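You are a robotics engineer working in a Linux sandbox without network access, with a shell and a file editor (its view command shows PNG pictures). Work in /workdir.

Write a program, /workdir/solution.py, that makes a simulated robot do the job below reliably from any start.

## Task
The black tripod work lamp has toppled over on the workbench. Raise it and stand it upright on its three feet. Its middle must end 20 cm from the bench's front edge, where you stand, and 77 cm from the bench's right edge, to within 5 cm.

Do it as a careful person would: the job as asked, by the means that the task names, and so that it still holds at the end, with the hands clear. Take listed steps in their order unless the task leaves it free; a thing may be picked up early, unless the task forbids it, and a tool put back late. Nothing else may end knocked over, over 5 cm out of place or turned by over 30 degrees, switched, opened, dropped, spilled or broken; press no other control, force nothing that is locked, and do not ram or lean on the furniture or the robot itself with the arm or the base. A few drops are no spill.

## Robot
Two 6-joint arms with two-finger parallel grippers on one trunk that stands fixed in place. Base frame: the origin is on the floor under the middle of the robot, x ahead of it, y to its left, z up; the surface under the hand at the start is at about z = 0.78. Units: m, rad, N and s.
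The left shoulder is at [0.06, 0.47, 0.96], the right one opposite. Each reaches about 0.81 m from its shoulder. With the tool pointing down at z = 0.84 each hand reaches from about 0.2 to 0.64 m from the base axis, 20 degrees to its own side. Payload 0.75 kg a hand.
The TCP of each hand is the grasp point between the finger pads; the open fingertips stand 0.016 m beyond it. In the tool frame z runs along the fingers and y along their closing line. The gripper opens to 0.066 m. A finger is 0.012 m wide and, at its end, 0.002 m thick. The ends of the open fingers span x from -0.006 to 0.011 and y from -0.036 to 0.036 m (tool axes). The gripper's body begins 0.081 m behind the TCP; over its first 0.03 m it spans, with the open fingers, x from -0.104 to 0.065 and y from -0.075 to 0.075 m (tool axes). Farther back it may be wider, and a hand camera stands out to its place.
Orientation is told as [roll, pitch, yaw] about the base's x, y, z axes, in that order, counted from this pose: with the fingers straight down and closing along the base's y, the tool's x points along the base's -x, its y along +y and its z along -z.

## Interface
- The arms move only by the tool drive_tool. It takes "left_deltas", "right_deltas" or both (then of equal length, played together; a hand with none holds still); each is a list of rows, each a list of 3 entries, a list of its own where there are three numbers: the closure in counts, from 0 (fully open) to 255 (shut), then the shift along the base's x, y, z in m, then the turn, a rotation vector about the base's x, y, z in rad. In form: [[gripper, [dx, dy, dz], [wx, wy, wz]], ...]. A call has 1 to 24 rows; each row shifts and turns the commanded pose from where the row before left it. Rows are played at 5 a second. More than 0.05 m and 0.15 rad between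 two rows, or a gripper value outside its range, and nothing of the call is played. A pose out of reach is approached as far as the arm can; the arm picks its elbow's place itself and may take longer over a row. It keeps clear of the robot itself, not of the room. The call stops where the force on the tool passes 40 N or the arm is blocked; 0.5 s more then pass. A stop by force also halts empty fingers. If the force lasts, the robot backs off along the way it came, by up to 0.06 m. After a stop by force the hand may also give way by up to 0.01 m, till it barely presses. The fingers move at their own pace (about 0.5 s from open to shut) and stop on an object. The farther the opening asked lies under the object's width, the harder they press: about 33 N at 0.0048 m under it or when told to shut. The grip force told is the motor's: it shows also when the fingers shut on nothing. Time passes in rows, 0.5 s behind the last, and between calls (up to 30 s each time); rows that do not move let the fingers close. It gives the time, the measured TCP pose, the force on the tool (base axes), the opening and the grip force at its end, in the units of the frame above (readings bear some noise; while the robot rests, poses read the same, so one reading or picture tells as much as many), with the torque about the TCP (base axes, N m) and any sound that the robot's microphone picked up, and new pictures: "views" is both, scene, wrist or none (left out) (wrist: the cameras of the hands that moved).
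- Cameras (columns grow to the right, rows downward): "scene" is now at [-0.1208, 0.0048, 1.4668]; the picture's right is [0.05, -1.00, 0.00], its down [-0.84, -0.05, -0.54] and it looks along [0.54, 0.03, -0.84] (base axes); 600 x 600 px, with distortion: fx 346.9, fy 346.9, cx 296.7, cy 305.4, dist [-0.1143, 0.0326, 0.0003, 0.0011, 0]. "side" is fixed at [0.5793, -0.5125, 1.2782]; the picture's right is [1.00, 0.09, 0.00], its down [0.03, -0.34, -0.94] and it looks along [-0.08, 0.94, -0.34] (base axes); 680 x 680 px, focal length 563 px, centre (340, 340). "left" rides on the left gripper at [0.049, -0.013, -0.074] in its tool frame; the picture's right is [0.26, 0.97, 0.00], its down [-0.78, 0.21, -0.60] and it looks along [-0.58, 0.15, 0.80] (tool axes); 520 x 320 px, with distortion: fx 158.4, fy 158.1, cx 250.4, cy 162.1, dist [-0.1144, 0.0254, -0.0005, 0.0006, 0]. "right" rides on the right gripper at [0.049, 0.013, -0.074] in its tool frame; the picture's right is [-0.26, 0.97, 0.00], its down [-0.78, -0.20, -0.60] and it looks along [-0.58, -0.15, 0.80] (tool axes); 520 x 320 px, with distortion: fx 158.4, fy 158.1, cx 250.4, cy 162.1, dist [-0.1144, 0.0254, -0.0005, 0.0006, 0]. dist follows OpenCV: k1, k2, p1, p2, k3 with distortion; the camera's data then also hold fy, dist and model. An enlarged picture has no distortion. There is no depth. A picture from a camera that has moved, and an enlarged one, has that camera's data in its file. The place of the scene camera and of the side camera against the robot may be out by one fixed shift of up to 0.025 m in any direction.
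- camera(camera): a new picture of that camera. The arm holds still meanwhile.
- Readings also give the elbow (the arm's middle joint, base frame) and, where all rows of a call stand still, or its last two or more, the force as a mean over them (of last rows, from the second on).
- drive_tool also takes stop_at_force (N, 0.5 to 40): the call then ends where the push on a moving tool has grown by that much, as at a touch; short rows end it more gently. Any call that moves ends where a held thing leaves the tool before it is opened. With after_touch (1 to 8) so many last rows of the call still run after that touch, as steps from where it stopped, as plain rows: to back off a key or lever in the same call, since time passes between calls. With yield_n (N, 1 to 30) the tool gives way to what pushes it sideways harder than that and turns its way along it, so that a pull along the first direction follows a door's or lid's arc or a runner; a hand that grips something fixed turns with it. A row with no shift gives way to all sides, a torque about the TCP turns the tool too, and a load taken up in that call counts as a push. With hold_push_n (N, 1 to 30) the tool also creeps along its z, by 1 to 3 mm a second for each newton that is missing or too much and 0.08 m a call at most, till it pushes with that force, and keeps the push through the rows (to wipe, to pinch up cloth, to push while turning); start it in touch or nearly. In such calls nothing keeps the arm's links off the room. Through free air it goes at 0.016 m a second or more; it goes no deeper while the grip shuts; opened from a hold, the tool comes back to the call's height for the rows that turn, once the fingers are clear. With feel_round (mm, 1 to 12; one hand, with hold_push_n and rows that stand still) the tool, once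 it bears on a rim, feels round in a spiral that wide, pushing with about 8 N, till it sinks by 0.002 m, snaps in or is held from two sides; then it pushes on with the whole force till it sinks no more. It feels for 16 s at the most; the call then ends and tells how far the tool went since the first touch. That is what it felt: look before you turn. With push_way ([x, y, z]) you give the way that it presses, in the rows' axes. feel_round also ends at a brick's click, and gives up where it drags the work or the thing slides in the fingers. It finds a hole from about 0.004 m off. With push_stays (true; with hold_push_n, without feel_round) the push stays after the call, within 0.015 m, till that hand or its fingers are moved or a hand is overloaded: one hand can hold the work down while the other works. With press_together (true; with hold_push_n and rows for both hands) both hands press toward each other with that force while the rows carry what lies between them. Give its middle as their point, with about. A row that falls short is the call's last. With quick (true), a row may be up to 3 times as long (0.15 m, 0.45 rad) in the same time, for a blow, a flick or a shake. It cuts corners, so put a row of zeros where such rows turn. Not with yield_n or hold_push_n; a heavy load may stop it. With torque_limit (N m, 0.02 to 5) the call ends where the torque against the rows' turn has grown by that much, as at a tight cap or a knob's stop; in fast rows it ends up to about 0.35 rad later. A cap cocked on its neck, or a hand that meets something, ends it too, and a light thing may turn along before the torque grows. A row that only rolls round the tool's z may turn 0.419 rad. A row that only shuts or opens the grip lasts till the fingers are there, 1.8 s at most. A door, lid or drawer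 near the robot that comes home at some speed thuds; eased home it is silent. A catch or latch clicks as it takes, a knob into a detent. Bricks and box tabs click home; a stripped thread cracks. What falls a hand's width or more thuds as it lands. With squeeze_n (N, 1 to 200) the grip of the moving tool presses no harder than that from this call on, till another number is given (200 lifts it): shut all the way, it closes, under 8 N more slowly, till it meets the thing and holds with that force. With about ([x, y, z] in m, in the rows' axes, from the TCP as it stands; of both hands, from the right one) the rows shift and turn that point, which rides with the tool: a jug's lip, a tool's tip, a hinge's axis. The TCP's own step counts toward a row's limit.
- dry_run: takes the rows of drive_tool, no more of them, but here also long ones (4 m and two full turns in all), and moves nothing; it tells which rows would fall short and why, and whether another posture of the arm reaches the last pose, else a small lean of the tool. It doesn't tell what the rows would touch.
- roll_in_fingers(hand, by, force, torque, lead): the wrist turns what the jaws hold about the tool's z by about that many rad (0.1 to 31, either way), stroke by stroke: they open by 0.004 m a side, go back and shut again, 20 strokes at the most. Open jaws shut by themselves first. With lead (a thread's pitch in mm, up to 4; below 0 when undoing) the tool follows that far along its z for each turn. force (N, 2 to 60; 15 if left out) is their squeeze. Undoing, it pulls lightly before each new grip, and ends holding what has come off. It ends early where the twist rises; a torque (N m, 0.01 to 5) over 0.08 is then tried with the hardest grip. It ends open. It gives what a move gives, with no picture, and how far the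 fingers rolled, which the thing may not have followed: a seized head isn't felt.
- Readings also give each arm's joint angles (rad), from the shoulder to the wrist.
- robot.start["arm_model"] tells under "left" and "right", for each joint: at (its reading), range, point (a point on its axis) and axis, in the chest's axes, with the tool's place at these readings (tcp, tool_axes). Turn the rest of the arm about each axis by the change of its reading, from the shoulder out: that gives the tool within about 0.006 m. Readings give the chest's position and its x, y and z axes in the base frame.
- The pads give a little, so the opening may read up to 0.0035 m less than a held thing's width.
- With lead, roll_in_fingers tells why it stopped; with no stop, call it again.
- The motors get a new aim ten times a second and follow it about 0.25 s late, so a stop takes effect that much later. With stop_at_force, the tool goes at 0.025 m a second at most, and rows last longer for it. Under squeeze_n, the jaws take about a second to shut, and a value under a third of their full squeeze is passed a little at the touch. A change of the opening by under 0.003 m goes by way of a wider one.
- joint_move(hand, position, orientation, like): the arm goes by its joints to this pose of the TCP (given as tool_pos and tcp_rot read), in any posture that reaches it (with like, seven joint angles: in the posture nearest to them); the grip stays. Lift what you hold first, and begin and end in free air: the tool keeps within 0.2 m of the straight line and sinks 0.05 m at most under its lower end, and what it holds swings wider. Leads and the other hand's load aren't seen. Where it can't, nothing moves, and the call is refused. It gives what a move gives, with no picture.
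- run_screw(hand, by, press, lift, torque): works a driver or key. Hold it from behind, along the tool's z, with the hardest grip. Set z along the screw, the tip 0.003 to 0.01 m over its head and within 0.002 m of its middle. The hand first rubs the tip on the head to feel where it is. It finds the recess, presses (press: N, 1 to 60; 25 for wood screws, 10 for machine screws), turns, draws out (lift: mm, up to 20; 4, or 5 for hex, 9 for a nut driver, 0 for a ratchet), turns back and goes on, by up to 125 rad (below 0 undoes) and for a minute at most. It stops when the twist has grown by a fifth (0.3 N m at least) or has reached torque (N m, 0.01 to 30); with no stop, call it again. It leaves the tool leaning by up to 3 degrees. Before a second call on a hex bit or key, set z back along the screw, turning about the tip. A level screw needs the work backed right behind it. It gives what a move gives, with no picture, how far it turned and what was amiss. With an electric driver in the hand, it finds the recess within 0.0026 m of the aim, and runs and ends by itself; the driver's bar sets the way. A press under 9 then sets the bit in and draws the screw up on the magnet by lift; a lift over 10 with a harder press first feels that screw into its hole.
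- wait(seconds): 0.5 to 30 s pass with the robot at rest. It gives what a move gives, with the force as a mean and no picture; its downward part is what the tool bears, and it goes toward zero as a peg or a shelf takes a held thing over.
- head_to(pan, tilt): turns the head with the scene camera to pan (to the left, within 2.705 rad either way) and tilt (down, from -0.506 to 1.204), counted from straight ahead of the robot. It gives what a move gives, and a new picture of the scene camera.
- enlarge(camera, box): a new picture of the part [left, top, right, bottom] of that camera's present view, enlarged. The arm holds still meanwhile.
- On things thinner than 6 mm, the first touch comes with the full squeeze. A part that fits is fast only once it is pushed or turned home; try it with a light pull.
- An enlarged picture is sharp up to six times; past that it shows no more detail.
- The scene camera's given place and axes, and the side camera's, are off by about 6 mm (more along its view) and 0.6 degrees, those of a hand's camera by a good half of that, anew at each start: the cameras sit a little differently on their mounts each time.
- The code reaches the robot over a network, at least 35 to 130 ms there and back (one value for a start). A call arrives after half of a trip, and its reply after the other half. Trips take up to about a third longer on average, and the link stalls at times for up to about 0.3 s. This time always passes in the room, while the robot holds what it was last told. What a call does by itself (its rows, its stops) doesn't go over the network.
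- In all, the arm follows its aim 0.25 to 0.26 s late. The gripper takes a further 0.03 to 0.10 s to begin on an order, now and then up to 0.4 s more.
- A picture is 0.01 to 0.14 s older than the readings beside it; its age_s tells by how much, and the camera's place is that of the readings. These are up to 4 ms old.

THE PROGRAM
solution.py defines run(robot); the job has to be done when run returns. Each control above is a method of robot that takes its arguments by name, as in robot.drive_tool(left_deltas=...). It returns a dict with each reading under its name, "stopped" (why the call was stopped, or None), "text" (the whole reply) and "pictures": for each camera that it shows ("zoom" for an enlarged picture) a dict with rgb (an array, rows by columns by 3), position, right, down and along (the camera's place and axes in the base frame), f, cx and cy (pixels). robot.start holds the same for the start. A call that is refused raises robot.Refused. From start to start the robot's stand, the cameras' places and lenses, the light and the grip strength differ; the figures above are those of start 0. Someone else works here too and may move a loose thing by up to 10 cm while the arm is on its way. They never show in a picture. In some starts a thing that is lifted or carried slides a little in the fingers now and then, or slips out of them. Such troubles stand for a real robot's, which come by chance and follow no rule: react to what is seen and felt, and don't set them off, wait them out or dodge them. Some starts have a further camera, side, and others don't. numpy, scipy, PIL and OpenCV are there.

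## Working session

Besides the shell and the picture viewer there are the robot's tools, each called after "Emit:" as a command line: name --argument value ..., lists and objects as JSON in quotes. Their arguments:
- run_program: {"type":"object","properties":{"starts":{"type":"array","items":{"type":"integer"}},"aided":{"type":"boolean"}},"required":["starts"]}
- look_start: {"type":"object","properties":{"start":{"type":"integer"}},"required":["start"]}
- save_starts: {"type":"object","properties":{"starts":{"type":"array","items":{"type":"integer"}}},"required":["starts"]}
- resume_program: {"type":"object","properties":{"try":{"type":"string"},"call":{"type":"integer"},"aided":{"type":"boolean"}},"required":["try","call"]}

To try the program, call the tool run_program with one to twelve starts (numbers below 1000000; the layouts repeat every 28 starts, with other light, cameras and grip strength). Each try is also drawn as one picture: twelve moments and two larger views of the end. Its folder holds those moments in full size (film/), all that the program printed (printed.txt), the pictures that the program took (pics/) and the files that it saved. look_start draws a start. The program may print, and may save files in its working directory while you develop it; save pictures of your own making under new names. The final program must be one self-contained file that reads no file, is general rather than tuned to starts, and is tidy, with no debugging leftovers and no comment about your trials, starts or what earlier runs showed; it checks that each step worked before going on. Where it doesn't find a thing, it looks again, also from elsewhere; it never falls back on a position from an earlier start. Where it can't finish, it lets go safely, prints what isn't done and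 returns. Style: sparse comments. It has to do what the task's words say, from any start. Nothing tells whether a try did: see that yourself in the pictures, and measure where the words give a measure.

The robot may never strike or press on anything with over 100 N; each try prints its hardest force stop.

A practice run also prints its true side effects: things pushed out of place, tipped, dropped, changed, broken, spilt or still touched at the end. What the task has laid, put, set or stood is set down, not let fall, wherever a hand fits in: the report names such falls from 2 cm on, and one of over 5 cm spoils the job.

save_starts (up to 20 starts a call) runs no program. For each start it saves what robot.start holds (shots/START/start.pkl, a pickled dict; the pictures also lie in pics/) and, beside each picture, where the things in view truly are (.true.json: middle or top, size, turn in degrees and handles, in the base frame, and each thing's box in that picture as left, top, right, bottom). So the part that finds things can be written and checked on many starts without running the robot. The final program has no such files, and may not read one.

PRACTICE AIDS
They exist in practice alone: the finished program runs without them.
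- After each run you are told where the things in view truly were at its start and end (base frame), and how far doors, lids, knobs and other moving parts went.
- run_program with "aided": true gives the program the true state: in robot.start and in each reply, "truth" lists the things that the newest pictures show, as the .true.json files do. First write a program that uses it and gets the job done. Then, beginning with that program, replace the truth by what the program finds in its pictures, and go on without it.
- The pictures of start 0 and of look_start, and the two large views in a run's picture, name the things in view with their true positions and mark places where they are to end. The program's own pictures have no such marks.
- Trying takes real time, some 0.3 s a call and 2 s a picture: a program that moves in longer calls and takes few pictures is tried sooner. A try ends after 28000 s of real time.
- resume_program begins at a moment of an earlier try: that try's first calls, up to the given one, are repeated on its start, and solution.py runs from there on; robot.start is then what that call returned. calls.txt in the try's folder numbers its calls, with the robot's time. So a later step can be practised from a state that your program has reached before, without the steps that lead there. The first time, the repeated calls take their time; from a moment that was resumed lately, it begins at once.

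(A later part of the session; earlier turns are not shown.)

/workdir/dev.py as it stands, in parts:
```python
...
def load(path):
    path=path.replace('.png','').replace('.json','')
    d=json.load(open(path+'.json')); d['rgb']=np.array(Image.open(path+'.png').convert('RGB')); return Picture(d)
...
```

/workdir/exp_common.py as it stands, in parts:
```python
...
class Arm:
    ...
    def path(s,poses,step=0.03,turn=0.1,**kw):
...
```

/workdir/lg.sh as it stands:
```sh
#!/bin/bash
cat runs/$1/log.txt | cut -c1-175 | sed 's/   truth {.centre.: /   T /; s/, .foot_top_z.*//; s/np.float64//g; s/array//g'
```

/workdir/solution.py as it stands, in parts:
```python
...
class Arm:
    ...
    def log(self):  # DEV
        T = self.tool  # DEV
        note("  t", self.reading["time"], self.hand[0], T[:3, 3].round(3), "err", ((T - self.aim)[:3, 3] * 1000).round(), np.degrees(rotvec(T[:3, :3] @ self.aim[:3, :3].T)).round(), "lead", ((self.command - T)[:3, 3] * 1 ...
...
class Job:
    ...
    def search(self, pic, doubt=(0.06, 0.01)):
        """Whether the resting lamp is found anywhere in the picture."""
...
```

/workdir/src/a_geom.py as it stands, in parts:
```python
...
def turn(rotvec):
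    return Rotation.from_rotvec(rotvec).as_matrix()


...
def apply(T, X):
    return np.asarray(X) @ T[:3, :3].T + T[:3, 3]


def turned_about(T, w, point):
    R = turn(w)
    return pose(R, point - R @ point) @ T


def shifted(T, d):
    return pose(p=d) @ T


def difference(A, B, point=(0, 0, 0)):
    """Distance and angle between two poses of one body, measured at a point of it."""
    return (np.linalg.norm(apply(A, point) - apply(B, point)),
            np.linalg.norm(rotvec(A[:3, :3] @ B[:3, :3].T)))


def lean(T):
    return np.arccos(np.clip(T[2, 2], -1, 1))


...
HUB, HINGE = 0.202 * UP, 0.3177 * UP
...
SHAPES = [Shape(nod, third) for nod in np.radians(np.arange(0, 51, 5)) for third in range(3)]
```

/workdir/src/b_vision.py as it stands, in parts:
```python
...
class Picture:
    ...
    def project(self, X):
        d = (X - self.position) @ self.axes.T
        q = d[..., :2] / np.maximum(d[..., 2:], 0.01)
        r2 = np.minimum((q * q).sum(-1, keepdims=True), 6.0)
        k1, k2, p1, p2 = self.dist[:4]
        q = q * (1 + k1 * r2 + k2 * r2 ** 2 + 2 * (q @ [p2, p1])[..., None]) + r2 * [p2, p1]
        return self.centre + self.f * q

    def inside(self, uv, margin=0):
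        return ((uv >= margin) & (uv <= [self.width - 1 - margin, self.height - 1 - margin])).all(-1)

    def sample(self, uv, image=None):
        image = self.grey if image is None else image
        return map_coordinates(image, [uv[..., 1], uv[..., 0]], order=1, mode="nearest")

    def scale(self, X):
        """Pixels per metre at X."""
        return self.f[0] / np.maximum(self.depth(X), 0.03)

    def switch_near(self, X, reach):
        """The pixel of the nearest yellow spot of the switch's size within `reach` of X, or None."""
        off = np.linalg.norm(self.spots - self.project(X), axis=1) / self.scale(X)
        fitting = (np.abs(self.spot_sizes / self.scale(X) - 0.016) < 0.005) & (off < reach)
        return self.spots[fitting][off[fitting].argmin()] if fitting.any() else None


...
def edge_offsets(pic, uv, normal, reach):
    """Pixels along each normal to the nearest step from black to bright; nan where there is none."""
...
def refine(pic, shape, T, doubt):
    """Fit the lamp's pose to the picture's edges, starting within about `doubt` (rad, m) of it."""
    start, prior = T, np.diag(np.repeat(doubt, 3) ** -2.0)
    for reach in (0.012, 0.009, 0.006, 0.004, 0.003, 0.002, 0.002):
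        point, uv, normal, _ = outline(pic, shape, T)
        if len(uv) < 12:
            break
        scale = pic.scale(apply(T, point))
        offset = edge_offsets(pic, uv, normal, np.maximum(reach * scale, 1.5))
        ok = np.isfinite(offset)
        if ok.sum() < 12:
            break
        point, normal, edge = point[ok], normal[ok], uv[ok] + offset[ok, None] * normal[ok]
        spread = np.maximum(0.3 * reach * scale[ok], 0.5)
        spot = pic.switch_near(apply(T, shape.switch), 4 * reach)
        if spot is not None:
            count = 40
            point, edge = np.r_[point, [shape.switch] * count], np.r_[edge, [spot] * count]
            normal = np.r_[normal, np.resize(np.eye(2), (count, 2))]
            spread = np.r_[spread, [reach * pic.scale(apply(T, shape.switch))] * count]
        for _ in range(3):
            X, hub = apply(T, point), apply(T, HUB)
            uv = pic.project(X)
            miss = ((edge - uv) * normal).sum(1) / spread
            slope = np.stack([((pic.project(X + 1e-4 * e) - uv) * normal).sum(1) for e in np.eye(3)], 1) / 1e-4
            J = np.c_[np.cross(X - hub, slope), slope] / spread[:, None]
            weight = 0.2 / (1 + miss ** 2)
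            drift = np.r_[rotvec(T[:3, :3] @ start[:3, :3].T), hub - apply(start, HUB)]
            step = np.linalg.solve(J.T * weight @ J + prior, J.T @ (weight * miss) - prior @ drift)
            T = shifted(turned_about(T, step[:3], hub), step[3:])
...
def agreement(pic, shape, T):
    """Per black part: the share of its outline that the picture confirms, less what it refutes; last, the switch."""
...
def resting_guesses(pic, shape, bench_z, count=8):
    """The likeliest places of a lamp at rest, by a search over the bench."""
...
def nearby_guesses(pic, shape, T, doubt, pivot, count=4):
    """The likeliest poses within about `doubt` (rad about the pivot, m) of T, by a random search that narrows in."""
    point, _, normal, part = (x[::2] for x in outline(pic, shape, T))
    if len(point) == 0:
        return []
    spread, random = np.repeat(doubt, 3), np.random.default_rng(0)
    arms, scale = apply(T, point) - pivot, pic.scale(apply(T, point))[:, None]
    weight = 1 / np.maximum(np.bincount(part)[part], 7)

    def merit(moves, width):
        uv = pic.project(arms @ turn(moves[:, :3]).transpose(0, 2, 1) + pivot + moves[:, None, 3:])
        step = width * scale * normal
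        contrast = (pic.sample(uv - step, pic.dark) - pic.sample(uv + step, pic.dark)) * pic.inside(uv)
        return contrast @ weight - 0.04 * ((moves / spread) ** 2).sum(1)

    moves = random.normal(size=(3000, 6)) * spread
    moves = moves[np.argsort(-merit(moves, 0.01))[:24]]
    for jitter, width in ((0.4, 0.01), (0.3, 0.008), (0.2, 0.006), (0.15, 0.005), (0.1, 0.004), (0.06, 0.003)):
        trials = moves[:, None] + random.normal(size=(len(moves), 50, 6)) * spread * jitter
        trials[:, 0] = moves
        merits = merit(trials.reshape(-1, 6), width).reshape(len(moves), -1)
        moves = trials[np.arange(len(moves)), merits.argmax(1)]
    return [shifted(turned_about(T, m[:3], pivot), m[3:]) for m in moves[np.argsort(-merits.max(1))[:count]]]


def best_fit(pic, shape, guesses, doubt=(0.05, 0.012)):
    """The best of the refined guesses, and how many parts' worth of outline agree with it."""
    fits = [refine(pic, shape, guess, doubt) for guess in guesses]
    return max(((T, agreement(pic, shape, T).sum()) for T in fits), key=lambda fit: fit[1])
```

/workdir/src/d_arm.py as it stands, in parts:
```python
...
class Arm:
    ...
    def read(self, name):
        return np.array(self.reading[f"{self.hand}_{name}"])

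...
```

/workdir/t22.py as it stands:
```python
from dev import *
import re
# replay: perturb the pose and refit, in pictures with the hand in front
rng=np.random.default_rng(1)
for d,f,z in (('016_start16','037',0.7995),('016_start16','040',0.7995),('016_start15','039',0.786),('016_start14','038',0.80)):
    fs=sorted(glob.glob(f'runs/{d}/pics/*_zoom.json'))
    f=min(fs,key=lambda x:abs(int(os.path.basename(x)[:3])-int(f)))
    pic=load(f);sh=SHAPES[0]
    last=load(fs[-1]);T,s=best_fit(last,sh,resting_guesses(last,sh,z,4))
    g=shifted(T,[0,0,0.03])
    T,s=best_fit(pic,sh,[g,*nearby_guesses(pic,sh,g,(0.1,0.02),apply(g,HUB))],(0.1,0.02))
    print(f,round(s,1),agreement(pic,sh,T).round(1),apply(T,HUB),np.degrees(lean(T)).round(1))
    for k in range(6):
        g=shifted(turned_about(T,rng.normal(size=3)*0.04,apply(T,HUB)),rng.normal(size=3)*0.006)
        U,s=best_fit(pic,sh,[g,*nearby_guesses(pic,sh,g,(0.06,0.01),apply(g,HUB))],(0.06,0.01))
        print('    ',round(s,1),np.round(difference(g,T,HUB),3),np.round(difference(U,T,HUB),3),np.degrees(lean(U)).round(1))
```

```bash
cd /workdir && python3 - <<'E'
p='/workdir/src/b_vision.py'; s=open(p).read()
old=s[s.index("        scale = pic.scale(apply(T, point))\n        offset = edge_offsets"):s.index("        for _ in range(3):\n            X, hub")]
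new='''        offset = edge_offsets(pic, uv, normal, np.maximum(reach * pic.scale(apply(T, point)), 1.5))
        ok = np.isfinite(offset)
        if ok.sum() < 12:
            break
        point, normal, edge = point[ok], normal[ok], uv[ok] + offset[ok, None] * normal[ok]
        spot = pic.switch_near(apply(T, shape.switch), 3 * reach)
        if spot is not None:
            point, edge = np.r_[point, [shape.switch] * 60], np.r_[edge, [spot] * 60]
            normal = np.r_[normal, np.tile(np.eye(2), (30, 1))]
        spread = np.maximum(0.3 * reach * pic.scale(apply(T, point)), 0.5)
'''
s=s.replace(old,new)
old=s[s.index("    arms, scale = apply(T, point) - pivot"):s.index("    moves = random.normal(size=(3000")]
new='''    arms, scale = apply(T, np.r_[point, [shape.switch]]) - pivot, pic.scale(apply(T, point))[:, None]
    weight = 1 / np.maximum(np.bincount(part)[part], 7)
    spot = pic.switch_near(apply(T, shape.switch), 0.1)

    def merit(moves, width):
        uv = pic.project(arms @ turn(moves[:, :3]).transpose(0, 2, 1) + pivot + moves[:, None, 3:])
        off = np.inf if spot is None else np.linalg.norm(uv[:, -1] - spot, axis=1) / (width * scale.mean())
        uv, step = uv[:, :-1], width * scale * normal
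        contrast = (pic.sample(uv - step, pic.dark) - pic.sample(uv + step, pic.dark)) * pic.inside(uv)
        return contrast @ weight + 0.8 / (1 + off ** 2) - 0.04 * ((moves / spread) ** 2).sum(1)

'''
s=s.replace(old,new)
open(p,'w').write(s)
E
python3 t22.py
```

```text
runs/016_start16/pics/037_zoom.json 3.3 [1.  0.  1.  0.  0.  0.  0.2 0.1 0.2 0.8] [0.355 0.122 1.04 ] 0.1
     3.3 [0.01  0.038] [0.    0.001] 0.1
     3.3 [0.004 0.035] [0.    0.001] 0.1
     3.3 [0.004 0.036] [0.    0.001] 0.1
     3.3 [0.01  0.033] [0.    0.001] 0.1
     3.3 [0.003 0.132] [0.    0.001] 0.1
     2.7 [0.013 0.097] [0.011 0.045] 2.4
runs/016_start16/pics/040_zoom.json 3.1 [1.  0.  1.  0.  0.  0.  0.2 0.  0.1 0.8] [0.355 0.129 1.019] 0.5
     2.4 [0.008 0.069] [0.021 0.076] 4.2
     3.1 [0.003 0.038] [0.    0.001] 0.5
     3.1 [0.007 0.045] [0. 0.] 0.4
     3.1 [0.008 0.066] [0. 0.] 0.5
     3.1 [0.007 0.041] [0.    0.001] 0.4
     3.1 [0.008 0.073] [0.001 0.002] 0.6
runs/016_start15/pics/039_zoom.json 3.6 [1.  0.  1.  0.  0.  0.1 0.1 0.2 0.4 0.8] [0.427 0.199 1.023] 0.7
     3.6 [0.011 0.045] [0. 0.] 0.7
     3.6 [0.012 0.036] [0.    0.001] 0.8
     3.6 [0.004 0.051] [0. 0.] 0.7
     3.6 [0.015 0.037] [0.001 0.002] 0.7
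     3.6 [0.007 0.057] [0.    0.001] 0.7
     3.6 [0.011 0.056] [0. 0.] 0.7
runs/016_start14/pics/037_zoom.json 2.9 [ 1.   0.   1.   0.   0.  -0.3  0.   0.1  0.4  0.8] [0.419 0.124 1.038] 0.8
     2.9 [0.005 0.075] [0.001 0.001] 0.9
     2.9 [0.008 0.029] [0.001 0.002] 0.9
     2.9 [0.017 0.131] [0. 0.] 0.8
     2.9 [0.005 0.065] [0. 0.] 0.8
     2.9 [0.008 0.021] [0.    0.001] 0.9
     2.9 [0.009 0.063] [0.001 0.001] 0.9
```

```bash
cd /workdir && cat > t22.py <<'E'
from dev import *
import sys
rng=np.random.default_rng(1)
for d,f,z in (('016_start16','037',0.7995),('016_start16','040',0.7995),('016_start16','045',0.7995),('016_start16','063',0.7995),('016_start15','039',0.786),('016_start14','038',0.80),('016_start13','036',0.78),('016_start13','040',0.78))[int(sys.argv[1])::2]:
    fs=sorted(glob.glob(f'runs/{d}/pics/*_zoom.json'))
    f=min(fs,key=lambda x:abs(int(os.path.basename(x)[:3])-int(f)))
    pic=load(f);sh=SHAPES[0]
    last=load(fs[-1]);T,s=best_fit(last,sh,resting_guesses(last,sh,z,4))
    g=shifted(T,[0,0,0.03])
    T,s=best_fit(pic,sh,[g,*nearby_guesses(pic,sh,g,(0.1,0.02),apply(g,HUB),12)],(0.1,0.02))
    out=[]
    for k in range(20):
        g=shifted(turned_about(T,rng.normal(size=3)*0.04,apply(T,HUB)),rng.normal(size=3)*0.006)
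        U,s2=best_fit(pic,sh,[g,*nearby_guesses(pic,sh,g,(0.06,0.01),apply(g,HUB))],(0.06,0.01))
        out.append(np.degrees(difference(U,T,HUB)[1]))
    print(f[5:],round(s,1),agreement(pic,sh,T).round(1),np.degrees(lean(T)).round(1),np.sort(out).round(1)[[10,15,16,17,18,19]])
E
export OMP_NUM_THREADS=1; python3 t22.py 0 & python3 t22.py 1; wait; sed -i 's|contrast @ weight + 0.8 / (1 + off \*\* 2)|contrast @ weight + 2 / (1 + off ** 2)|' src/b_vision.py; echo; python3 t22.py 0 & python3 t22.py 1; wait
```

```text
016_start16/pics/040_zoom.json 3.1 [1.  0.  1.  0.  0.  0.  0.2 0.  0.1 0.8] 0.5 [0.1 0.1 0.1 4.4 4.6 4.6]
016_start16/pics/063_zoom.json 3.4 [1.  0.  1.  0.  0.  0.  0.3 0.2 0.1 0.8] 3.0 [0.1 0.1 0.1 0.2 0.2 0.2]
016_start14/pics/037_zoom.json 2.9 [ 1.   0.   1.   0.   0.  -0.3  0.   0.1  0.4  0.8] 0.8 [0.  0.  0.  0.  0.1 0.1]
016_start13/pics/038_zoom.json 3.4 [1.  0.1 0.5 0.  0.  0.4 0.4 0.1 0.2 0.8] 0.1 [0.  0.  0.  0.1 0.1 6. ]
016_start16/pics/037_zoom.json 3.3 [1.  0.  1.  0.  0.  0.  0.2 0.1 0.2 0.8] 0.1 [0.  0.1 0.1 0.1 2.6 2.8]
016_start16/pics/045_zoom.json 3.6 [1.  0.4 0.5 0.1 0.1 0.  0.5 0.1 0.1 0.8] 8.7 [0.  0.  0.  0.1 0.1 0.2]
016_start15/pics/039_zoom.json 3.6 [1.  0.  1.  0.  0.  0.1 0.1 0.2 0.4 0.8] 0.7 [0.  0.  0.  0.1 0.1 0.1]
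016_start13/pics/036_zoom.json 3.7 [1.  0.2 0.5 0.  0.  0.3 0.3 0.6 0.1 0.8] 2.9 [0.  0.1 0.1 0.1 0.1 0.1]

016_start16/pics/040_zoom.json 3.1 [1.  0.  1.  0.  0.  0.  0.2 0.  0.1 0.8] 0.5 [0.1 0.1 0.1 0.1 0.1 0.1]
016_start16/pics/063_zoom.json 3.5 [1.  0.1 1.  0.  0.  0.  0.3 0.2 0.1 0.8] 2.9 [0.1 0.2 0.2 0.2 0.2 0.2]
016_start14/pics/037_zoom.json 2.9 [ 1.   0.   1.   0.   0.  -0.3  0.   0.1  0.4  0.8] 0.8 [0.  0.  0.  0.  0.1 0.2]
016_start13/pics/038_zoom.json 3.4 [1.  0.1 0.5 0.  0.  0.4 0.4 0.1 0.1 0.8] 0.1 [0.  0.  0.  0.1 0.1 6.1]
016_start16/pics/037_zoom.json 3.3 [1.  0.  1.  0.  0.  0.  0.2 0.1 0.2 0.8] 0.1 [0.  0.  0.1 0.1 0.1 0.1]
016_start16/pics/045_zoom.json 3.6 [1.  0.4 0.5 0.1 0.1 0.  0.5 0.1 0.1 0.8] 8.7 [0.  0.  0.  0.1 0.1 0.1]
016_start15/pics/039_zoom.json 3.6 [1.  0.  1.  0.  0.  0.1 0.1 0.2 0.4 0.8] 0.7 [0.  0.  0.1 0.1 0.1 0.1]
016_start13/pics/036_zoom.json 3.8 [1.  0.2 0.5 0.  0.  0.3 0.3 0.6 0.1 0.8] 2.9 [0.  0.  0.  0.1 0.1 0.1]
```

```bash
cd /workdir && cat src/*.py > solution.py && python3 -c "import solution" && cat > sm.sh <<'E'
#!/bin/bash
# compact summary of runs: plans, troubles, tilt at each look while holding
for d in runs/$1_start*; do echo "== $d"; python3 - $d <<'P'
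import sys,re
L=open(sys.argv[1]+'/log.txt').read().splitlines()
out=[];tt=None;hold=False
for l in L:
    if l.startswith('   truth'): tt=re.search(r"'tilt': (\d+)",l).group(1)
    elif l.startswith('plan'): out.append('\n  '+re.sub(r'\[\[.*','',l).replace('0.9659258262890682','+1')+'\n  ')
    elif l.startswith(' wrist'): out.append('w'+re.search(r'\] (\S+) hub',l).group(1))
    elif l.startswith('look'): out.append(f"{re.search(r'lean (\S+)',l).group(1)}/{tt}({re.search(r'\] (\S+) hub',l).group(1)})")
    elif l.startswith('  way'): out.append('way'+l.split()[2])
    elif l.startswith(' shift'): out.append('GRIP')
    elif l.startswith(('TROUBLE','TEST')): out.append('\n  '+l[:110]+'\n  ')
    elif l.startswith('miss') and 'inf' not in l: out.append('miss %.3f'%float(l.split()[1]))
    elif l.startswith('search'): out.append('S')
print(' '.join(out))
P
done
E
chmod +x sm.sh; ./sm.sh 016 | head -8
```

```text
== runs/016_start13
S 98.1/98(7.3) 
  plan ('left', 58) [0.377 0.11 ] 0.0 [ 0.24 -0.48 -0.85] +1 [ 0.91  0.33 -0.26] 
   way0.114 98.1/98(7.0) w4.0 w3.2 w2.4 w2.1 w1.1 98.1/98(6.1) GRIP 98.3/98(6.2) 98.1/98(5.6) 63.7/63(6.1) 30.4/30(4.6) 1.0/1(2.7) 3.0/3(3.0) 0.4/1(2.5) 1.0/0(2.8) 0.4/0(4.7) way0.093 S 0.4/0(6.9) miss 0.007
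== runs/016_start14
S 97.5/98(7.2) 
  plan ('left', 58) [0.434 0.112] 0.0 [ 0.25 -0.47 -0.85] +1 [ 0.84  0.48 -0.26] 
   way0.114 97.6/98(7.0) w3.6 w2.8 w2.6 w2.4 w1.2 97.5/98(6.2) GRIP 97.8/98(6.3) 97.7/98(5.6) 72.4/73(5.9) 48.8/49(5.5) 25.7/26(5.5) 11.9/0(2.4) 5.0/5(3.0) 2.5/2(3.5) 0.4/1(3.4) 0.6/0(3.5) 0.5/0(4.2) way0.091 S 0.6/0(7.2) miss 0.009
```

Emit:
run_program --starts '[5,12,16,19,20,30]' --aided true

```text
start 5: the program ran to its end; ended at 95 s after 49 calls; force stops 0; side effects: none; picture: runs/017_start5/film.png
truly, at the start (base frame, m): tripod work lamp middle [0.575, 0.194, 0.856], turned 1.0 degrees; bench front edge top [0.38, 0.2, 0.78], turned -90.0 degrees; box of nitrile gloves middle [0.38, -0.28, 0.813], turned -90.0 degrees; brown cordless drill middle [0.636, -0.186, 0.916], turned 25.0 degrees; work lamp head middle [0.602, 0.396, 0.83], turned to -0.0 degrees (shut 0.0, open 50.0); drill clutch ring middle [0.702, -0.156, 0.978], turned to 60.0 degrees (shut 0.0, open 120.0)
truly, at the end (base frame, m): tripod work lamp middle [0.456, 0.115, 0.943], turned -103.0 degrees; bench front edge top [0.38, 0.2, 0.78], turned -90.0 degrees; yellow lamp switch middle [0.427, 0.135, 1.182], turned to -12.0 degrees (shut -12.0, open 12.0); work lamp head middle [0.427, 0.134, 1.145], turned to 0.3 degrees (shut 0.0, open 50.0); box of nitrile gloves middle [0.38, -0.28, 0.813], turned -90.0 degrees
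truly, parts that move: work lamp head turns from 0 (shut) to 50 (open) degrees: -0 at the start, -0 to 0.3 on the way, 0.3 at the end; drill clutch ring turns from 0 (shut) to 120 (open) degrees: 60 at the start, 60 to 60 on the way, 60 at the end; worn bristle barrel turns from 0 (shut) to 360 (open) degrees: -0 at the start, -0 to -0 on the way, -0 at the end; white height cam turns from 0 (shut) to 180 (open) degrees: 0 at the start, 0 to 0 on the way, 0 at the end; east vacuum wheel turns from 0 (shut) to 360 (open) degrees: 0 at the start, 0 to 0 on the way, 0 at the end; drill chuck turns from 0 (shut) to 360 (open) degrees: 0 at the start, 0 to 0 on the way, 0 at the end; drill trigger slides from 0 (shut) to 8 (open) mm: -0 at the start, -0 to -0 on the way, -0 at the end; yellow direction slider slides from -5 (shut) to 5 (open) mm: 0 at the start, 0 to 0 on the way, 0 at the end
Done: the lamp stands 0.5 cm from its place.

start 12: the program ran to its end; ended at 98 s after 48 calls; force stops 0; side effects: none; picture: runs/017_start12/film.png
truly, at the start (base frame, m): tripod work lamp middle [0.575, 0.244, 0.856], turned 1.0 degrees; bench front edge top [0.38, 0.25, 0.78], turned -90.0 degrees; box of nitrile gloves middle [0.38, -0.23, 0.813], turned -90.0 degrees; red screw tray middle [0.65, -0.44, 0.79], turned -96.0 degrees; brown cordless drill middle [0.636, -0.136, 0.916], turned 25.0 degrees; yellow direction slider middle [0.659, -0.126, 0.951], slid to 0.0 (shut -0.005, open 0.005)
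truly, at the end (base frame, m): tripod work lamp middle [0.458, 0.155, 0.943], turned -95.0 degrees; bench front edge top [0.38, 0.25, 0.78], turned -90.0 degrees; yellow lamp switch middle [0.426, 0.169, 1.182], turned to -12.0 degrees (shut -12.0, open 12.0); work lamp head middle [0.427, 0.169, 1.145], turned to 0.3 degrees (shut 0.0, open 50.0); box of nitrile gloves middle [0.38, -0.23, 0.813], turned -90.0 degrees
truly, parts that move: yellow direction slider slides from -5 (shut) to 5 (open) mm: 0 at the start, 0 to 0 on the way, 0 at the end; work lamp head turns from 0 (shut) to 50 (open) degrees: -0 at the start, -0 to 0.3 on the way, 0.3 at the end; yellow lamp switch turns from -12 (shut) to 12 (open) degrees: -12 at the start, -12 to -12 on the way, -12 at the end; worn bristle barrel turns from 0 (shut) to 360 (open) degrees: -0 at the start, -0 to -0 on the way, -0 at the end; white height cam turns from 0 (shut) to 180 (open) degrees: 0 at the start, 0 to 0 on the way, 0 at the end; east vacuum wheel turns from 0 (shut) to 360 (open) degrees: 0 at the start, 0 to 0 on the way, 0 at the end; drill trigger slides from 0 (shut) to 8 (open) mm: -0 at the start, -0 to -0 on the way, -0 at the end; drill clutch ring turns from 0 (shut) to 120 (open) degrees: 60 at the start, 60 to 60 on the way, 60 at the end
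Done: the lamp stands 0.1 cm from its place.

start 16: the program ran to its end; ended at 107 s after 52 calls; force stops 0; side effects: none; picture: runs/017_start16/film.png
truly, at the start (base frame, m): tripod work lamp middle [0.525, 0.194, 0.856], turned 1.0 degrees; bench front edge top [0.33, 0.2, 0.78], turned -90.0 degrees; box of nitrile gloves middle [0.33, -0.28, 0.813], turned -90.0 degrees; work lamp head middle [0.552, 0.396, 0.83], turned to -0.0 degrees (shut 0.0, open 50.0); brown cordless drill middle [0.586, -0.186, 0.916], turned 25.0 degrees; yellow direction slider middle [0.609, -0.176, 0.951], slid to 0.0 (shut -0.005, open 0.005); drill trigger middle [0.623, -0.17, 0.934], slid to -0.0 (shut 0.0, open 0.008); yellow lamp switch middle [0.562, 0.432, 0.825], turned to -12.0 degrees (shut -12.0, open 12.0); drill clutch ring middle [0.652, -0.156, 0.978], turned to 60.0 degrees (shut 0.0, open 120.0); drill chuck middle [0.681, -0.142, 0.978], turned to 0.0 degrees (shut 0.0, open 360.0); brown-band battery middle [0.605, -0.178, 0.811], turned 25.0 degrees
truly, at the end (base frame, m): tripod work lamp middle [0.393, 0.11, 0.943], turned -116.0 degrees; bench front edge top [0.33, 0.2, 0.78], turned -90.0 degrees; yellow lamp switch middle [0.369, 0.135, 1.182], turned to -12.0 degrees (shut -12.0, open 12.0); work lamp head middle [0.369, 0.135, 1.145], turned to 0.3 degrees (shut 0.0, open 50.0); box of nitrile gloves middle [0.33, -0.28, 0.813], turned -90.0 degrees; new belt middle [0.525, 0.6, 0.786]
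truly, parts that move: work lamp head turns from 0 (shut) to 50 (open) degrees: -0 at the start, -0 to 0.3 on the way, 0.3 at the end; yellow direction slider slides from -5 (shut) to 5 (open) mm: 0 at the start, 0 to 0 on the way, 0 at the end; drill trigger slides from 0 (shut) to 8 (open) mm: -0 at the start, -0 to -0 on the way, -0 at the end; yellow lamp switch turns from -12 (shut) to 12 (open) degrees: -12 at the start, -12 to -12 on the way, -12 at the end; drill clutch ring turns from 0 (shut) to 120 (open) degrees: 60 at the start, 60 to 60 on the way, 60 at the end; drill chuck turns from 0 (shut) to 360 (open) degrees: 0 at the start, 0 to 0 on the way, 0 at the end; worn bristle barrel turns from 0 (shut) to 360 (open) degrees: -0 at the start, -0 to -0 on the way, -0 at the end; white height cam turns from 0 (shut) to 180 (open) degrees: 0 at the start, 0 to 0 on the way, 0 at the end
Done: the lamp stands 0.2 cm from its place.

start 19: the program ran to its end; ended at 346 s after 149 calls; force stops 0; side effects: work lamp is still touched; picture: runs/017_start19/film.png
truly, at the start (base frame, m): tripod work lamp middle [0.525, 0.194, 0.856], turned 1.0 degrees; bench front edge top [0.33, 0.2, 0.78], turned -90.0 degrees; box of nitrile gloves middle [0.33, -0.28, 0.813], turned -90.0 degrees; brown cordless drill middle [0.586, -0.186, 0.916], turned 25.0 degrees; yellow direction slider middle [0.609, -0.176, 0.951], slid to 0.0 (shut -0.005, open 0.005); drill trigger middle [0.623, -0.169, 0.934], slid to -0.0 (shut 0.0, open 0.008); drill clutch ring middle [0.652, -0.156, 0.978], turned to 60.0 degrees (shut 0.0, open 120.0); drill chuck middle [0.681, -0.142, 0.978], turned to 0.0 degrees (shut 0.0, open 360.0); brown-band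 battery middle [0.605, -0.177, 0.811], turned 25.0 degrees; work lamp head middle [0.551, 0.396, 0.83], turned to -0.0 degrees (shut 0.0, open 50.0)
truly, at the end (base frame, m): tripod work lamp middle [0.186, 0.149, 0.959], turned -146.0 degrees; bench front edge top [0.33, 0.2, 0.78], turned -90.0 degrees; yellow lamp switch middle [0.234, 0.204, 1.191], turned to -12.0 degrees (shut -12.0, open 12.0); work lamp head middle [0.223, 0.197, 1.156], turned to 9.8 degrees (shut 0.0, open 50.0); box of nitrile gloves middle [0.33, -0.28, 0.813], turned -90.0 degrees; new belt middle [0.525, 0.6, 0.786]
truly, parts that move: yellow direction slider slides from -5 (shut) to 5 (open) mm: 0 at the start, 0 to 0 on the way, 0 at the end; drill trigger slides from 0 (shut) to 8 (open) mm: -0 at the start, -0 to -0 on the way, -0 at the end; drill clutch ring turns from 0 (shut) to 120 (open) degrees: 60 at the start, 60 to 60 on the way, 60 at the end; drill chuck turns from 0 (shut) to 360 (open) degrees: 0 at the start, 0 to 0 on the way, 0 at the end; work lamp head turns from 0 (shut) to 50 (open) degrees: -0 at the start, -0 to 9.8 on the way, 9.8 at the end; worn bristle barrel turns from 0 (shut) to 360 (open) degrees: -0 at the start, -0 to -0 on the way, -0 at the end; white height cam turns from 0 (shut) to 180 (open) degrees: 0 at the start, 0 to 0 on the way, 0 at the end; east vacuum wheel turns from 0 (shut) to 360 (open) degrees: 0 at the start, 0 to 0 on the way, 0 at the end
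Trying again: the lamp does not come off the bench.
Trying again: the lamp does not come off the bench.
Not done: the lamp is nowhere to be seen.

start 20: the program ran to its end; ended at 102 s after 53 calls; force stops 0; side effects: none; picture: runs/017_start20/film.png
truly, at the start (base frame, m): tripod work lamp middle [0.575, 0.194, 0.856], turned 1.0 degrees; bench front edge top [0.38, 0.2, 0.78], turned -90.0 degrees; box of nitrile gloves middle [0.38, -0.28, 0.813], turned -90.0 degrees; work lamp head middle [0.601, 0.396, 0.83], turned to -0.0 degrees (shut 0.0, open 50.0); brown cordless drill middle [0.636, -0.186, 0.916], turned 25.0 degrees; yellow direction slider middle [0.659, -0.176, 0.951], slid to 0.0 (shut -0.005, open 0.005); yellow lamp switch middle [0.612, 0.432, 0.825], turned to -12.0 degrees (shut -12.0, open 12.0); drill trigger middle [0.673, -0.169, 0.934], slid to -0.0 (shut 0.0, open 0.008); drill clutch ring middle [0.702, -0.156, 0.978], turned to 60.0 degrees (shut 0.0, open 120.0)
truly, at the end (base frame, m): tripod work lamp middle [0.453, 0.101, 0.943], turned -107.0 degrees; bench front edge top [0.38, 0.2, 0.78], turned -90.0 degrees; yellow lamp switch middle [0.425, 0.122, 1.182], turned to -12.0 degrees (shut -12.0, open 12.0); work lamp head middle [0.426, 0.122, 1.145], turned to 0.0 degrees (shut 0.0, open 50.0); box of nitrile gloves middle [0.38, -0.28, 0.813], turned -90.0 degrees
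truly, parts that move: work lamp head turns from 0 (shut) to 50 (open) degrees: -0 at the start, -0 to 0.2 on the way, 0 at the end; yellow direction slider slides from -5 (shut) to 5 (open) mm: 0 at the start, 0 to 0 on the way, 0 at the end; yellow lamp switch turns from -12 (shut) to 12 (open) degrees: -12 at the start, -12 to -12 on the way, -12 at the end; drill trigger slides from 0 (shut) to 8 (open) mm: -0 at the start, -0 to -0 on the way, -0 at the end; drill clutch ring turns from 0 (shut) to 120 (open) degrees: 60 at the start, 60 to 60 on the way, 60 at the end; worn bristle barrel turns from 0 (shut) to 360 (open) degrees: -0 at the start, -0 to -0 on the way, -0 at the end; white height cam turns from 0 (shut) to 180 (open) degrees: 0 at the start, 0 to 0 on the way, 0 at the end; east vacuum wheel turns from 0 (shut) to 360 (open) degrees: 0 at the start, 0 to 0 on the way, 0 at the end
Done: the lamp stands 0.7 cm from its place.

start 30: the program ran to its end; ended at 105 s after 52 calls; force stops 0; side effects: none; picture: runs/017_start30/film.png
truly, at the start (base frame, m): tripod work lamp middle [0.575, 0.194, 0.856], turned 1.0 degrees; bench front edge top [0.38, 0.2, 0.78], turned -90.0 degrees; work lamp head middle [0.601, 0.396, 0.83], turned to -0.0 degrees (shut 0.0, open 50.0); box of nitrile gloves middle [0.38, -0.28, 0.813], turned -90.0 degrees; brown cordless drill middle [0.636, -0.186, 0.916], turned 25.0 degrees; new belt middle [0.575, 0.6, 0.786]; yellow direction slider middle [0.659, -0.176, 0.951], slid to 0.0 (shut -0.005, open 0.005); drill trigger middle [0.673, -0.169, 0.934], slid to -0.0 (shut 0.0, open 0.008); drill clutch ring middle [0.702, -0.156, 0.978], turned to 60.0 degrees (shut 0.0, open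 120.0)
truly, at the end (base frame, m): tripod work lamp middle [0.459, 0.116, 0.943], turned -96.0 degrees; bench front edge top [0.38, 0.2, 0.78], turned -90.0 degrees; yellow lamp switch middle [0.428, 0.131, 1.182], turned to -12.0 degrees (shut -12.0, open 12.0); work lamp head middle [0.428, 0.131, 1.145], turned to 0.4 degrees (shut 0.0, open 50.0); box of nitrile gloves middle [0.38, -0.28, 0.813], turned -90.0 degrees
truly, parts that move: work lamp head turns from 0 (shut) to 50 (open) degrees: -0 at the start, -0 to 0.4 on the way, 0.4 at the end; yellow direction slider slides from -5 (shut) to 5 (open) mm: 0 at the start, 0 to 0 on the way, 0 at the end; drill trigger slides from 0 (shut) to 8 (open) mm: -0 at the start, -0 to -0 on the way, -0 at the end; drill clutch ring turns from 0 (shut) to 120 (open) degrees: 60 at the start, 60 to 60 on the way, 60 at the end; worn bristle barrel turns from 0 (shut) to 360 (open) degrees: -0 at the start, -0 to -0 on the way, -0 at the end; white height cam turns from 0 (shut) to 180 (open) degrees: 0 at the start, 0 to 0 on the way, 0 at the end; east vacuum wheel turns from 0 (shut) to 360 (open) degrees: 0 at the start, 0 to 0 on the way, 0 at the end; drill chuck turns from 0 (shut) to 360 (open) degrees: 0 at the start, 0 to 0 on the way, 0 at the end
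Done: the lamp stands 0.3 cm from its place.
```

```bash
cd /workdir && ./sm.sh 017; ./lg.sh 017_start19 | cut -c1-168 | sed -n 1,75p
```

```text
== runs/017_start12
S 98.7/98(6.9) 
  plan ('left', 57) [0.446 0.159] 0.0 [ 0.35 -0.5  -0.79] +1 [ 0.81  0.53 -0.26] 
   way0.114 98.7/98(6.7) w4.4 w3.2 w2.9 w1.8 w0.7 98.7/98(5.7) 98.7/98(5.4) GRIP 99.0/98(5.6) 99.2/98(5.5) 75.2/74(5.8) 50.2/49(5.6) 26.6/26(5.6) 0.9/1(3.6) 0.6/1(3.7) 0.6/0(4.0) 0.8/0(4.4) way0.093 S 0.8/0(7.7) miss 0.001
== runs/017_start16
S 97.4/98(7.1) 
  plan ('left', 152) [0.372 0.114] 0.0 [ 0.14 -0.67 -0.73] 0.8660254037844387 [ 0.81  0.3  -0.5 ] 
   way0.09 97.4/98(7.0) w3.9 w2.7 w2.1 w0.6 97.4/98(6.7) w1.0 97.4/98(6.6) 97.4/98(5.8) GRIP 98.0/98(6.1) 98.0/98(5.6) 63.7/64(5.9) 30.3/30(4.9) 0.9/0(3.7) 2.2/2(3.5) 0.4/1(3.8) 0.6/0(3.6) 0.4/0(3.9) way0.085 S 0.5/0(7.3) miss 0.002
== runs/017_start19
S 97.7/98(7.5) 
  plan ('left', 57) [0.389 0.116] 0.0 [ 0.35 -0.49 -0.8 ] +1 [ 0.81  0.53 -0.26] 
   way0.114 97.7/98(7.3) w3.0 w3.2 w2.4 w1.5 w0.9 97.7/98(6.4) 97.7/98(6.1) GRIP 96.7/97(6.5) 88.2/87(6.7) 76.6/77(6.3) 
  TROUBLE the lamp does not come off the bench
   76.4/76(6.4) 97.7/98(7.4) way0.129 S 97.7/98(7.3) 
  plan ('left', 57) [0.389 0.116] 0.0 [ 0.33 -0.51 -0.8 ] +1 [ 0.83  0.5  -0.26] 
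   way0.114 97.8/98(7.1) w3.8 w3.1 w2.9 w1.8 w0.8 97.7/98(6.5) 97.7/98(6.2) GRIP 95.2/95(6.2) 83.7/84(6.4) 73.4/74(6.1) 
  TROUBLE the lamp does not come off the bench
   73.4/74(6.1) 95.3/96(5.4) 97.8/98(6.8) way0.089 S 97.7/98(7.2) 
  plan ('left', 152) [0.389 0.116] 0.0 [ 0.11 -0.68 -0.73] 0.8660254037844387 [ 0.76  0.41 -0.5 ] 
   way0.09 97.7/98(7.1) w3.9 w2.9 w1.9 w0.5 97.8/98(7.2) w0.8 97.7/98(7.0) 97.7/98(6.3) GRIP 96.7/97(6.3) 85.6/86(5.8) 85.4/86(5.6) 60.7/61(6.5) 28.2/28(5.1) 1.1/1(5.1) 2.3/2(5.4) 0.3/0(5.6) 1.0/1(5.6) 7.2/6(0.6) S 87.5/6(1.5) way0.075 S S S S S 105.3/12(1.6) S 98.5/12(-0.8) S 28.3/12(-3.3) S 100.9/12(0.2)
== runs/017_start20
S 97.9/98(7.0) 
  plan ('left', 57) [0.435 0.123] 0.0 [ 0.35 -0.5  -0.79] +1 [ 0.89  0.37 -0.26] 
   way0.114 97.9/98(6.9) w3.2 w2.4 w2.2 w1.0 97.9/98(6.1) w0.8 97.9/98(6.1) 97.9/98(5.5) GRIP 98.2/98(5.9) 98.2/98(5.4) 62.9/63(5.7) 29.7/30(4.2) 0.8/0(3.6) 3.0/3(3.7) 0.4/0(3.7) 0.3/0(4.4) 0.3/0(5.4) way0.095 S 0.3/0(7.7) miss 0.007
== runs/017_start30
S 97.5/98(7.5) 
  plan ('left', 56) [0.468 0.104] 0.0 [ 0.46 -0.52 -0.72] +1 [ 0.88  0.4  -0.26] 
   way0.114 97.6/98(7.2) w2.1 w1.8 w2.1 w1.6 w0.6 97.5/98(6.1) w0.9 97.5/98(6.3) 97.5/98(5.7) GRIP 97.0/97(6.1) 96.5/97(5.7) 72.2/73(6.0) 48.4/49(5.8) 26.6/26(5.5) 2.1/1(4.2) 0.8/1(4.3) 1.1/0(4.0) 0.9/0(4.6) way0.101 S 1.1/0(6.9) miss 0.003
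== runs/017_start5
S 98.0/98(7.4) 
  plan ('left', 58) [0.437 0.131] 0.0 [ 0.23 -0.47 -0.85] +1 [ 0.83  0.5  -0.26] 
   way0.114 98.0/98(7.4) w4.1 w3.7 w2.6 w1.9 w0.8 98.0/98(6.6) 98.0/98(6.2) GRIP 98.5/98(6.2) 98.6/98(5.9) 68.4/67(5.9) 48.0/48(5.7) 25.7/25(6.2) 0.9/1(3.8) 1.5/1(4.0) 0.3/0(3.8) 0.4/0(4.7) way0.088 S 0.5/0(7.4) miss 0.005
  t 1.9 l [0.326 0.498 1.164] err [-4. -2.  4.] [-0.  0. -0.] lead [ 4.  2. -4.] [ 0. -0.  0.] F [-10.  -2. -12.] w 0.0661 q [-0.1 -0.2  1.5  0.   1.9 -0.1] 
  t 5.2 r [ 0.33  -0.5    1.167] err [-1.  1.  7.] [1. 0. 0.] lead [ 1. -1. -7.] [-1. -0. -0.] F [-10.   2. -13.] w 0.0661 q [-0.1 -0.2  1.5  0.   1.9 -0.1] 
search 6.3 [0.507 0.235 0.865] 98.0
   T [0.525, 0.194, 0.856], 'yaw': 1.0, 'tilt': 98
look [1.  0.8 0.8 0.7 1.  1.  1.  0.6 0.6 0. ] 7.5 hub [0.506 0.235 0.866] d [-1. -0.  1.] [-0. -0.  0.] lean 97.7 head 0.0 0 [1.3 0.  0. ] low 0.793
bench 0.7932041474633756 (([1.00000000e+00, 2.30653904e-06]), (0.18929327643816307)) (([-0.002674  ,  0.99999642]), (-0.6548810515297598)) [0.389
miss inf
plan ('left', 57) [0.389 0.116] 0.0 [ 0.35 -0.49 -0.8 ] 0.9659258262890682 [ 0.81  0.53 -0.26] [[0.3, -0.03], [0.55, 0.13], [0.28, 0.27]]
  way 27 0.114 0.27
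  t 21.7 l [0.454 0.327 1.003] err [-1. 17. 20.] [-2.  7.  7.] lead [ 1. -3. -3.] [ 0. -1.  0.] F [2. 2. 7.] w 0.0661 q [ 0.1 -0.   2.   0.6  0.9 -1.9] 
  t 22.9 l [0.459 0.315 0.981] err [ 4.  5. -2.] [-0.  1.  0.] lead [ 0. -3. -2.] [ 0. -1.  0.] F [3. 1. 6.] w 0.0661 q [ 0.2  0.   2.   0.7  0.8 -2.2] 
   T [0.525, 0.194, 0.856], 'yaw': 1.0, 'tilt': 98
look [1.  0.8 0.8 0.7 0.9 1.  1.  0.7 0.4 0. ] 7.3 hub [0.506 0.235 0.866] d [ 0.  0. -0.] [-0.  0. -0.] lean 97.7 head 0.0 0 [2.2 0.  0.1] low -0.0
 wrist [0.8 1.  0.  0.2 0.  0.1 1.  0.  0.  0. ] 3.0 hub [0.502 0.254 0.867] d [-4. 19.  1.] [ 0. -0. -2.] lean 97.3 head 0.0 0 [1.9 0.  0.1] low -0.001
   off [ 10.  -7. 138.] [ 0. -0.  2.]
  t 27.7 l [0.472 0.3   0.936] err [-2. -0. -0.] [ 0.  0. -0.] lead [ 2. -3. -2.] [ 0. -1.  0.] F [-0.  1.  5.] w 0.0661 q [ 0.2  0.1  2.   0.8  0.6 -2.3] 
 wrist [0.4 1.  0.  0.4 0.  0.4 1.  0.  0.  0. ] 3.2 hub [0.503 0.255 0.866] d [ 1.  1. -1.] [-0. -0.  0.] lean 97.3 head 0.0 0 [1.6 0.  0.1] low -0.001
   off [ 2.  2. 91.] [-0.  0. -0.]
  t 30.4 l [0.486 0.28  0.896] err [-4.  2. -4.] [ 0.  1. -0.] lead [ 6. -5.  1.] [-0. -2.  0.] F [-12.   4.   3.] w 0.0661 q [ 0.2  0.3  2.   0.9  0.6 -2.3] 
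 wrist [0.  0.6 0.  0.5 0.  0.2 1.  0.  0.  0. ] 2.4 hub [0.504 0.255 0.866] d [ 1. -0. -0.] [ 0. -0.  0.] lean 97.1 head 0.0 0 [1.3 0.  0.1] low -0.002
   off [-1.  7. 45.] [-1.  0.  1.]
  t 32.9 l [0.501 0.264 0.874] err [-0.  0. -1.] [-0. -0. -0.] lead [ 6. -5.  3.] [ 0. -1.  1.] F [-12.   5.   4.] w 0.0661 q [ 0.3  0.4  1.9  0.9  0.5 -2.4] 
 wrist [0.  0.3 0.  0.2 0.  0.2 0.9 0.  0.  0. ] 1.5 hub [0.504 0.256 0.867] d [0. 1. 0.] [-1. -1.  1.] lean 97.3 head 0.0 0 [1.1 0.  0.1] low -0.004
   off [ 0.  1. 13.] [-1.  1. -1.]
  t 35.1 l [0.507 0.256 0.864] err [ 0. -1. -0.] [ 0. -0.  0.] lead [ 6. -4.  3.] [-0. -1.  1.] F [-12.   6.   5.] w 0.0661 q [ 0.3  0.4  1.9  1.   0.4 -2.4] 
 wrist [0.  0.  0.  0.1 0.  0.2 0.6 0.  0.  0. ] 0.9 hub [0.504 0.257 0.867] d [-0.  1. -0.] [-0.  0. -0.] lean 97.8 head 0.0 0 [1. 0. 0.] low -0.002
   T [0.525, 0.194, 0.856], 'yaw': 1.0, 'tilt': 98
look [1.  0.8 0.9 0.7 1.  1.  0.7 0.  0.4 0. ] 6.4 hub [0.506 0.235 0.866] d [-0. -0.  0.] [0. 0. 0.] lean 97.7 head 0.0 0 [ 1.3 -0.1  0.1] low -0.0
   off [ 1. -0. -1.] [-0. -0. -0.]
  t 41.6 l [0.508 0.255 0.864] err [ 2. -1.  1.] [-0. -0. -0.] lead [ 4. -3.  2.] [ 0. -1.  1.] F [-12.   4.   3.] w 0.0418 q [ 0.3  0.4  1.9  1.   0.4 -2.4] 
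   T [0.525, 0.194, 0.856], 'yaw': 1.0, 'tilt': 98
look [1.  0.8 0.9 0.7 1.  1.  0.3 0.1 0.4 0. ] 6.1 hub [0.506 0.235 0.866] d [ 0. -0.  0.] [-0. -0. -0.] lean 97.7 head 0.0 0 [ 1.6 -0.1  0.1] low 0.0
 shift [-0.0004 -0.0192  0.0123]
  t 45.0 l [0.501 0.239 0.872] err [ -7.   3. -31.] [ 2.  3. -0.] lead [11. -6. 33.] [-1. -5.  1.] F [ -1.   0. -18.] w 0.0414 q [ 0.3  0.4  1.9  0.8  0.5 -2.3] 
   T [0.519, 0.198, 0.864], 'yaw': -1.0, 'tilt': 97
look [1.  0.9 1.  0.6 1.  1.  0.4 0.1 0.6 0. ] 6.5 hub [0.5   0.238 0.875] d [0. 0. 1.] [-0. -2.  1.] lean 96.7 head 0.0 0 [ 2.  -0.2  0. ] low 0.003
  t 48.1 l [0.502 0.238 0.909] err [ 1. -1. -0.] [ 0. -0. -0.] lead [10. -5. 34.] [-1. -5.  1.] F [ -0.  -1. -17.] w 0.0414 q [ 0.3  0.3  1.9  0.7  0.6 -2.1] 
   T [0.524, 0.199, 0.894], 'yaw': -17.0, 'tilt': 87
look [1.  1.  1.  0.5 0.9 1.  0.5 0.2 0.6 0. ] 6.7 hub [0.5   0.237 0.912] d [-0. -1. -0.] [ 8. -3.  5.] lean 88.2 head 0.0 0 [ 2.5 -0.4 -0. ] low 0.01
  t 50.8 l [0.504 0.237 0.939] err [ 2. -1. -0.] [ 0.  0. -0.] lead [ 8. -4. 34.] [-1. -5.  1.] F [  0.   1. -17.] w 0.0414 q [ 0.3  0.3  1.8  0.6  0.7 -2. ] 
   T [0.532, 0.201, 0.917], 'yaw': -35.0, 'tilt': 77
look [0.7 0.9 0.9 0.8 1.  1.  0.2 0.2 0.6 0. ] 6.3 hub [0.504 0.235 0.941] d [ 1. -1. -1.] [11. -3.  7.] lean 76.6 head 0.0 0 [ 2.9 -0.3  0. ] low 0.001
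TROUBLE the lamp does not come off the bench
   T [0.533, 0.201, 0.918], 'yaw': -36.0, 'tilt': 76
look [0.7 0.9 0.9 0.9 1.  1.  0.3 0.2 0.7 0. ] 6.4 hub [0.504 0.235 0.942] d [ 0. -0.  1.] [ 0. -0.  0.] lean 76.4 head 0.0 0 [ 3.3 -0.3  0. ] low 0.001
  t 57.2 l [0.503 0.227 0.938] err [-3. -9. 42.] [ 3. -3.  1.] lead [11.  5. -8.] [-5. -0.  2.] F [ 1.  2. -8.] w 0.0 q [ 0.2  0.4  1.8  1.1  0.9 -2.5] stopped in row 1
"time: 57.2\nleft_tool_pos: [0.5039, 0.2465, 0.9261]\nleft_tcp_rot: [0.66, -0.626, -2.281]\nleft_force: [0.8, 1.7, -8.2]\nleft_wrist_torque: [-0.21, 0.16,  ... ]\nleft 
  t 58.0 l [0.504 0.227 0.939] err [0. 0. 0.] [-0. -0. -0.] lead [-0.  0. -0.] [0. 0. 0.] F [ 1.  0. -7.] w 0.0 q [ 0.2  0.4  1.8  1.1  0.9 -2.5] 
  t 59.8 l [0.505 0.227 0.94 ] err [1. 0. 1.] [ 0. -0.  0.] lead [-1. -0. -2.] [-0.  0.  0.] F [ 5.  1. -6.] w 0.0661 q [ 0.2  0.4  1.8  1.1  0.9 -2.5] 
  t 62.4 l [0.488 0.307 1.02 ] err [ 1. -3.  1.] [-0. -0. -0.] lead [-2.  2. -2.] [0. 1. 0.] F [-1. -1. -9.] w 0.0661 q [-0.   0.2  1.7  1.   1.2 -2.5] 
   T [0.527, 0.204, 0.856], 'yaw': -1.0, 'tilt': 98
look [1.  0.8 0.9 0.7 0.9 1.  1.  0.4 0.6 0. ] 7.4 hub [0.51  0.246 0.866] d [  6.  11. -76.] [-21.   6. -15.] lean 97.7 head 0.0 0 [ 3.8 -0.3  0.1] low -0.0
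  way 30 0.129 0.3
  t 71.1 l [0.376 0.441 1.143] err [ 47. -40. -29.] [ -9.  -2. -32.] lead [ -8.   3. -10.] [-2. -1.  2.] F [ 1. -0. -8.] w 0.0661 q [-0.1 -0.1  1.5  0.2  1.8 -0.6] 
  t 72.9 l [0.337 0.48  1.182] err [ 8. -1. 10.] [ 1.  2. -2.] lead [-10.   3. -13.] [-2. -2.  3.] F [ 0. -1. -7.] w 0.0661 q [-0.1 -0.2  1.4 -0.   2.  -0.1] 
search 6.7 [0.511 0.246 0.866] 98.0
   T [0.527, 0.204, 0.856], 'yaw': -1.0, 'tilt': 98
look [1.  0.8 0.8 0.7 0.9 1.  1.  0.5 0.6 0. ] 7.3 hub [0.51  0.246 0.866] d [-1. -0.  1.] [0. 0. 0.] lean 97.7 head 0.0 0 [ 4.4 -0.3  0. ] low -0.0
miss inf
plan ('left', 57) [0.389 0.116] 0.0 [ 0.33 -0.51 -0.8 ] 0.9659258262890682 [ 0.83  0.5  -0.26] [[0.29, -0.03], [0.55, 0.13], [0.29, 0.27]]
  way 27 0.114 0.27
  t 87.2 l [0.45  0.334 1.013] err [-12.  11.  31.] [-3.  8.  6.] lead [ -4.   0. -23.] [-1.  3.  0.] F [2. 1. 8.] w 0.0661 q [ 0.  -0.   1.9  0.7  1.  -2. ] 
  t 88.4 l [0.456 0.326 0.992] err [-6.  3. 10.] [-2.  1. -0.] lead [ -3.   0. -23.] [-0.  3.  0.] F [2. 1. 6.] w 0.0661 q [ 0.1 -0.   2.   0.7  0.9 -2.3] 
   T [0.527, 0.204, 0.856], 'yaw': -1.0, 'tilt': 98
look [1.  0.8 0.8 0.7 0.9 1.  1.  0.4 0.5 0. ] 7.1 hub [0.511 0.246 0.865] d [ 1. -0. -1.] [-0.  0. -0.] lean 97.8 head 0.0 0 [ 4.6 -0.3  0. ] low -0.001
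 wrist [0.9 0.9 0.  0.4 0.  0.3 1.  0.3 0.  0. ] 3.8 hub [0.506 0.245 0.866] d [-4. -1.  1.] [ 0. -0. -2.] lean 97.4 head 0.0 0 [4.2 0.1 0.3] low -0.001
   off [  6.  -2. 161.] [0. 1. 3.]
  t 93.4 l [0.476 0.292 0.93 ] err [-3.  0. -5.] [-0.  1. -0.] lead [ -0.  -0. -17.] [-0.  2.  1.] F [-13.   3.   0.] w 0.0661 q [ 0.2  0.2  2.   0.8  0.7 -2.4] 
 wrist [0.5 0.8 0.  0.5 0.  0.4 1.  0.  0.  0. ] 3.1 hub [0.507 0.247 0.866] d [ 1.  2. -0.] [0. 0. 0.] lean 97.4 head 0.0 0 [3.6 0.1 0.2] low -0.001
   off [ 2.  7. 86.] [-1.  1. -0.]
  t 96.0 l [0.494 0.271 0.899] err [-1.  1. -0.] [ 0.  0. -0.] lead [  1.  -1. -17.] [-0.  2.  1.] F [-12.   3.   2.] w 0.0661 q [ 0.2  0.3  1.9  0.9  0.6 -2.4] 
 wrist [0.1 0.9 0.  0.5 0.  0.4 1.  0.  0.  0. ] 2.9 hub [0.508 0.247 0.866] d [ 1.  0. -1.] [ 0. -0.  0.] lean 97.2 head 0.0 0 [3.1 0.  0.2] low -0.003
   off [ 1.  2. 46.] [-0.  0.  0.]
  t 98.4 l [0.504 0.256 0.875] err [-1.  0. -0.] [ 0. -0.  0.] lead [  2.  -1. -17.] [-1.  2.  1.] F [-13.   5.   4.] w 0.0661 q [ 0.2  0.4  1.9  0.9  0.5 -2.5] 
 wrist [0.  0.3 0.  0.4 0.  0.3 0.9 0.  0.  0. ] 1.8 hub [0.508 0.248 0.866] d [0. 1. 0.] [-0. -1.  1.] lean 97.2 head 0.0 0 [2.6 0.  0.2] low -0.004
```

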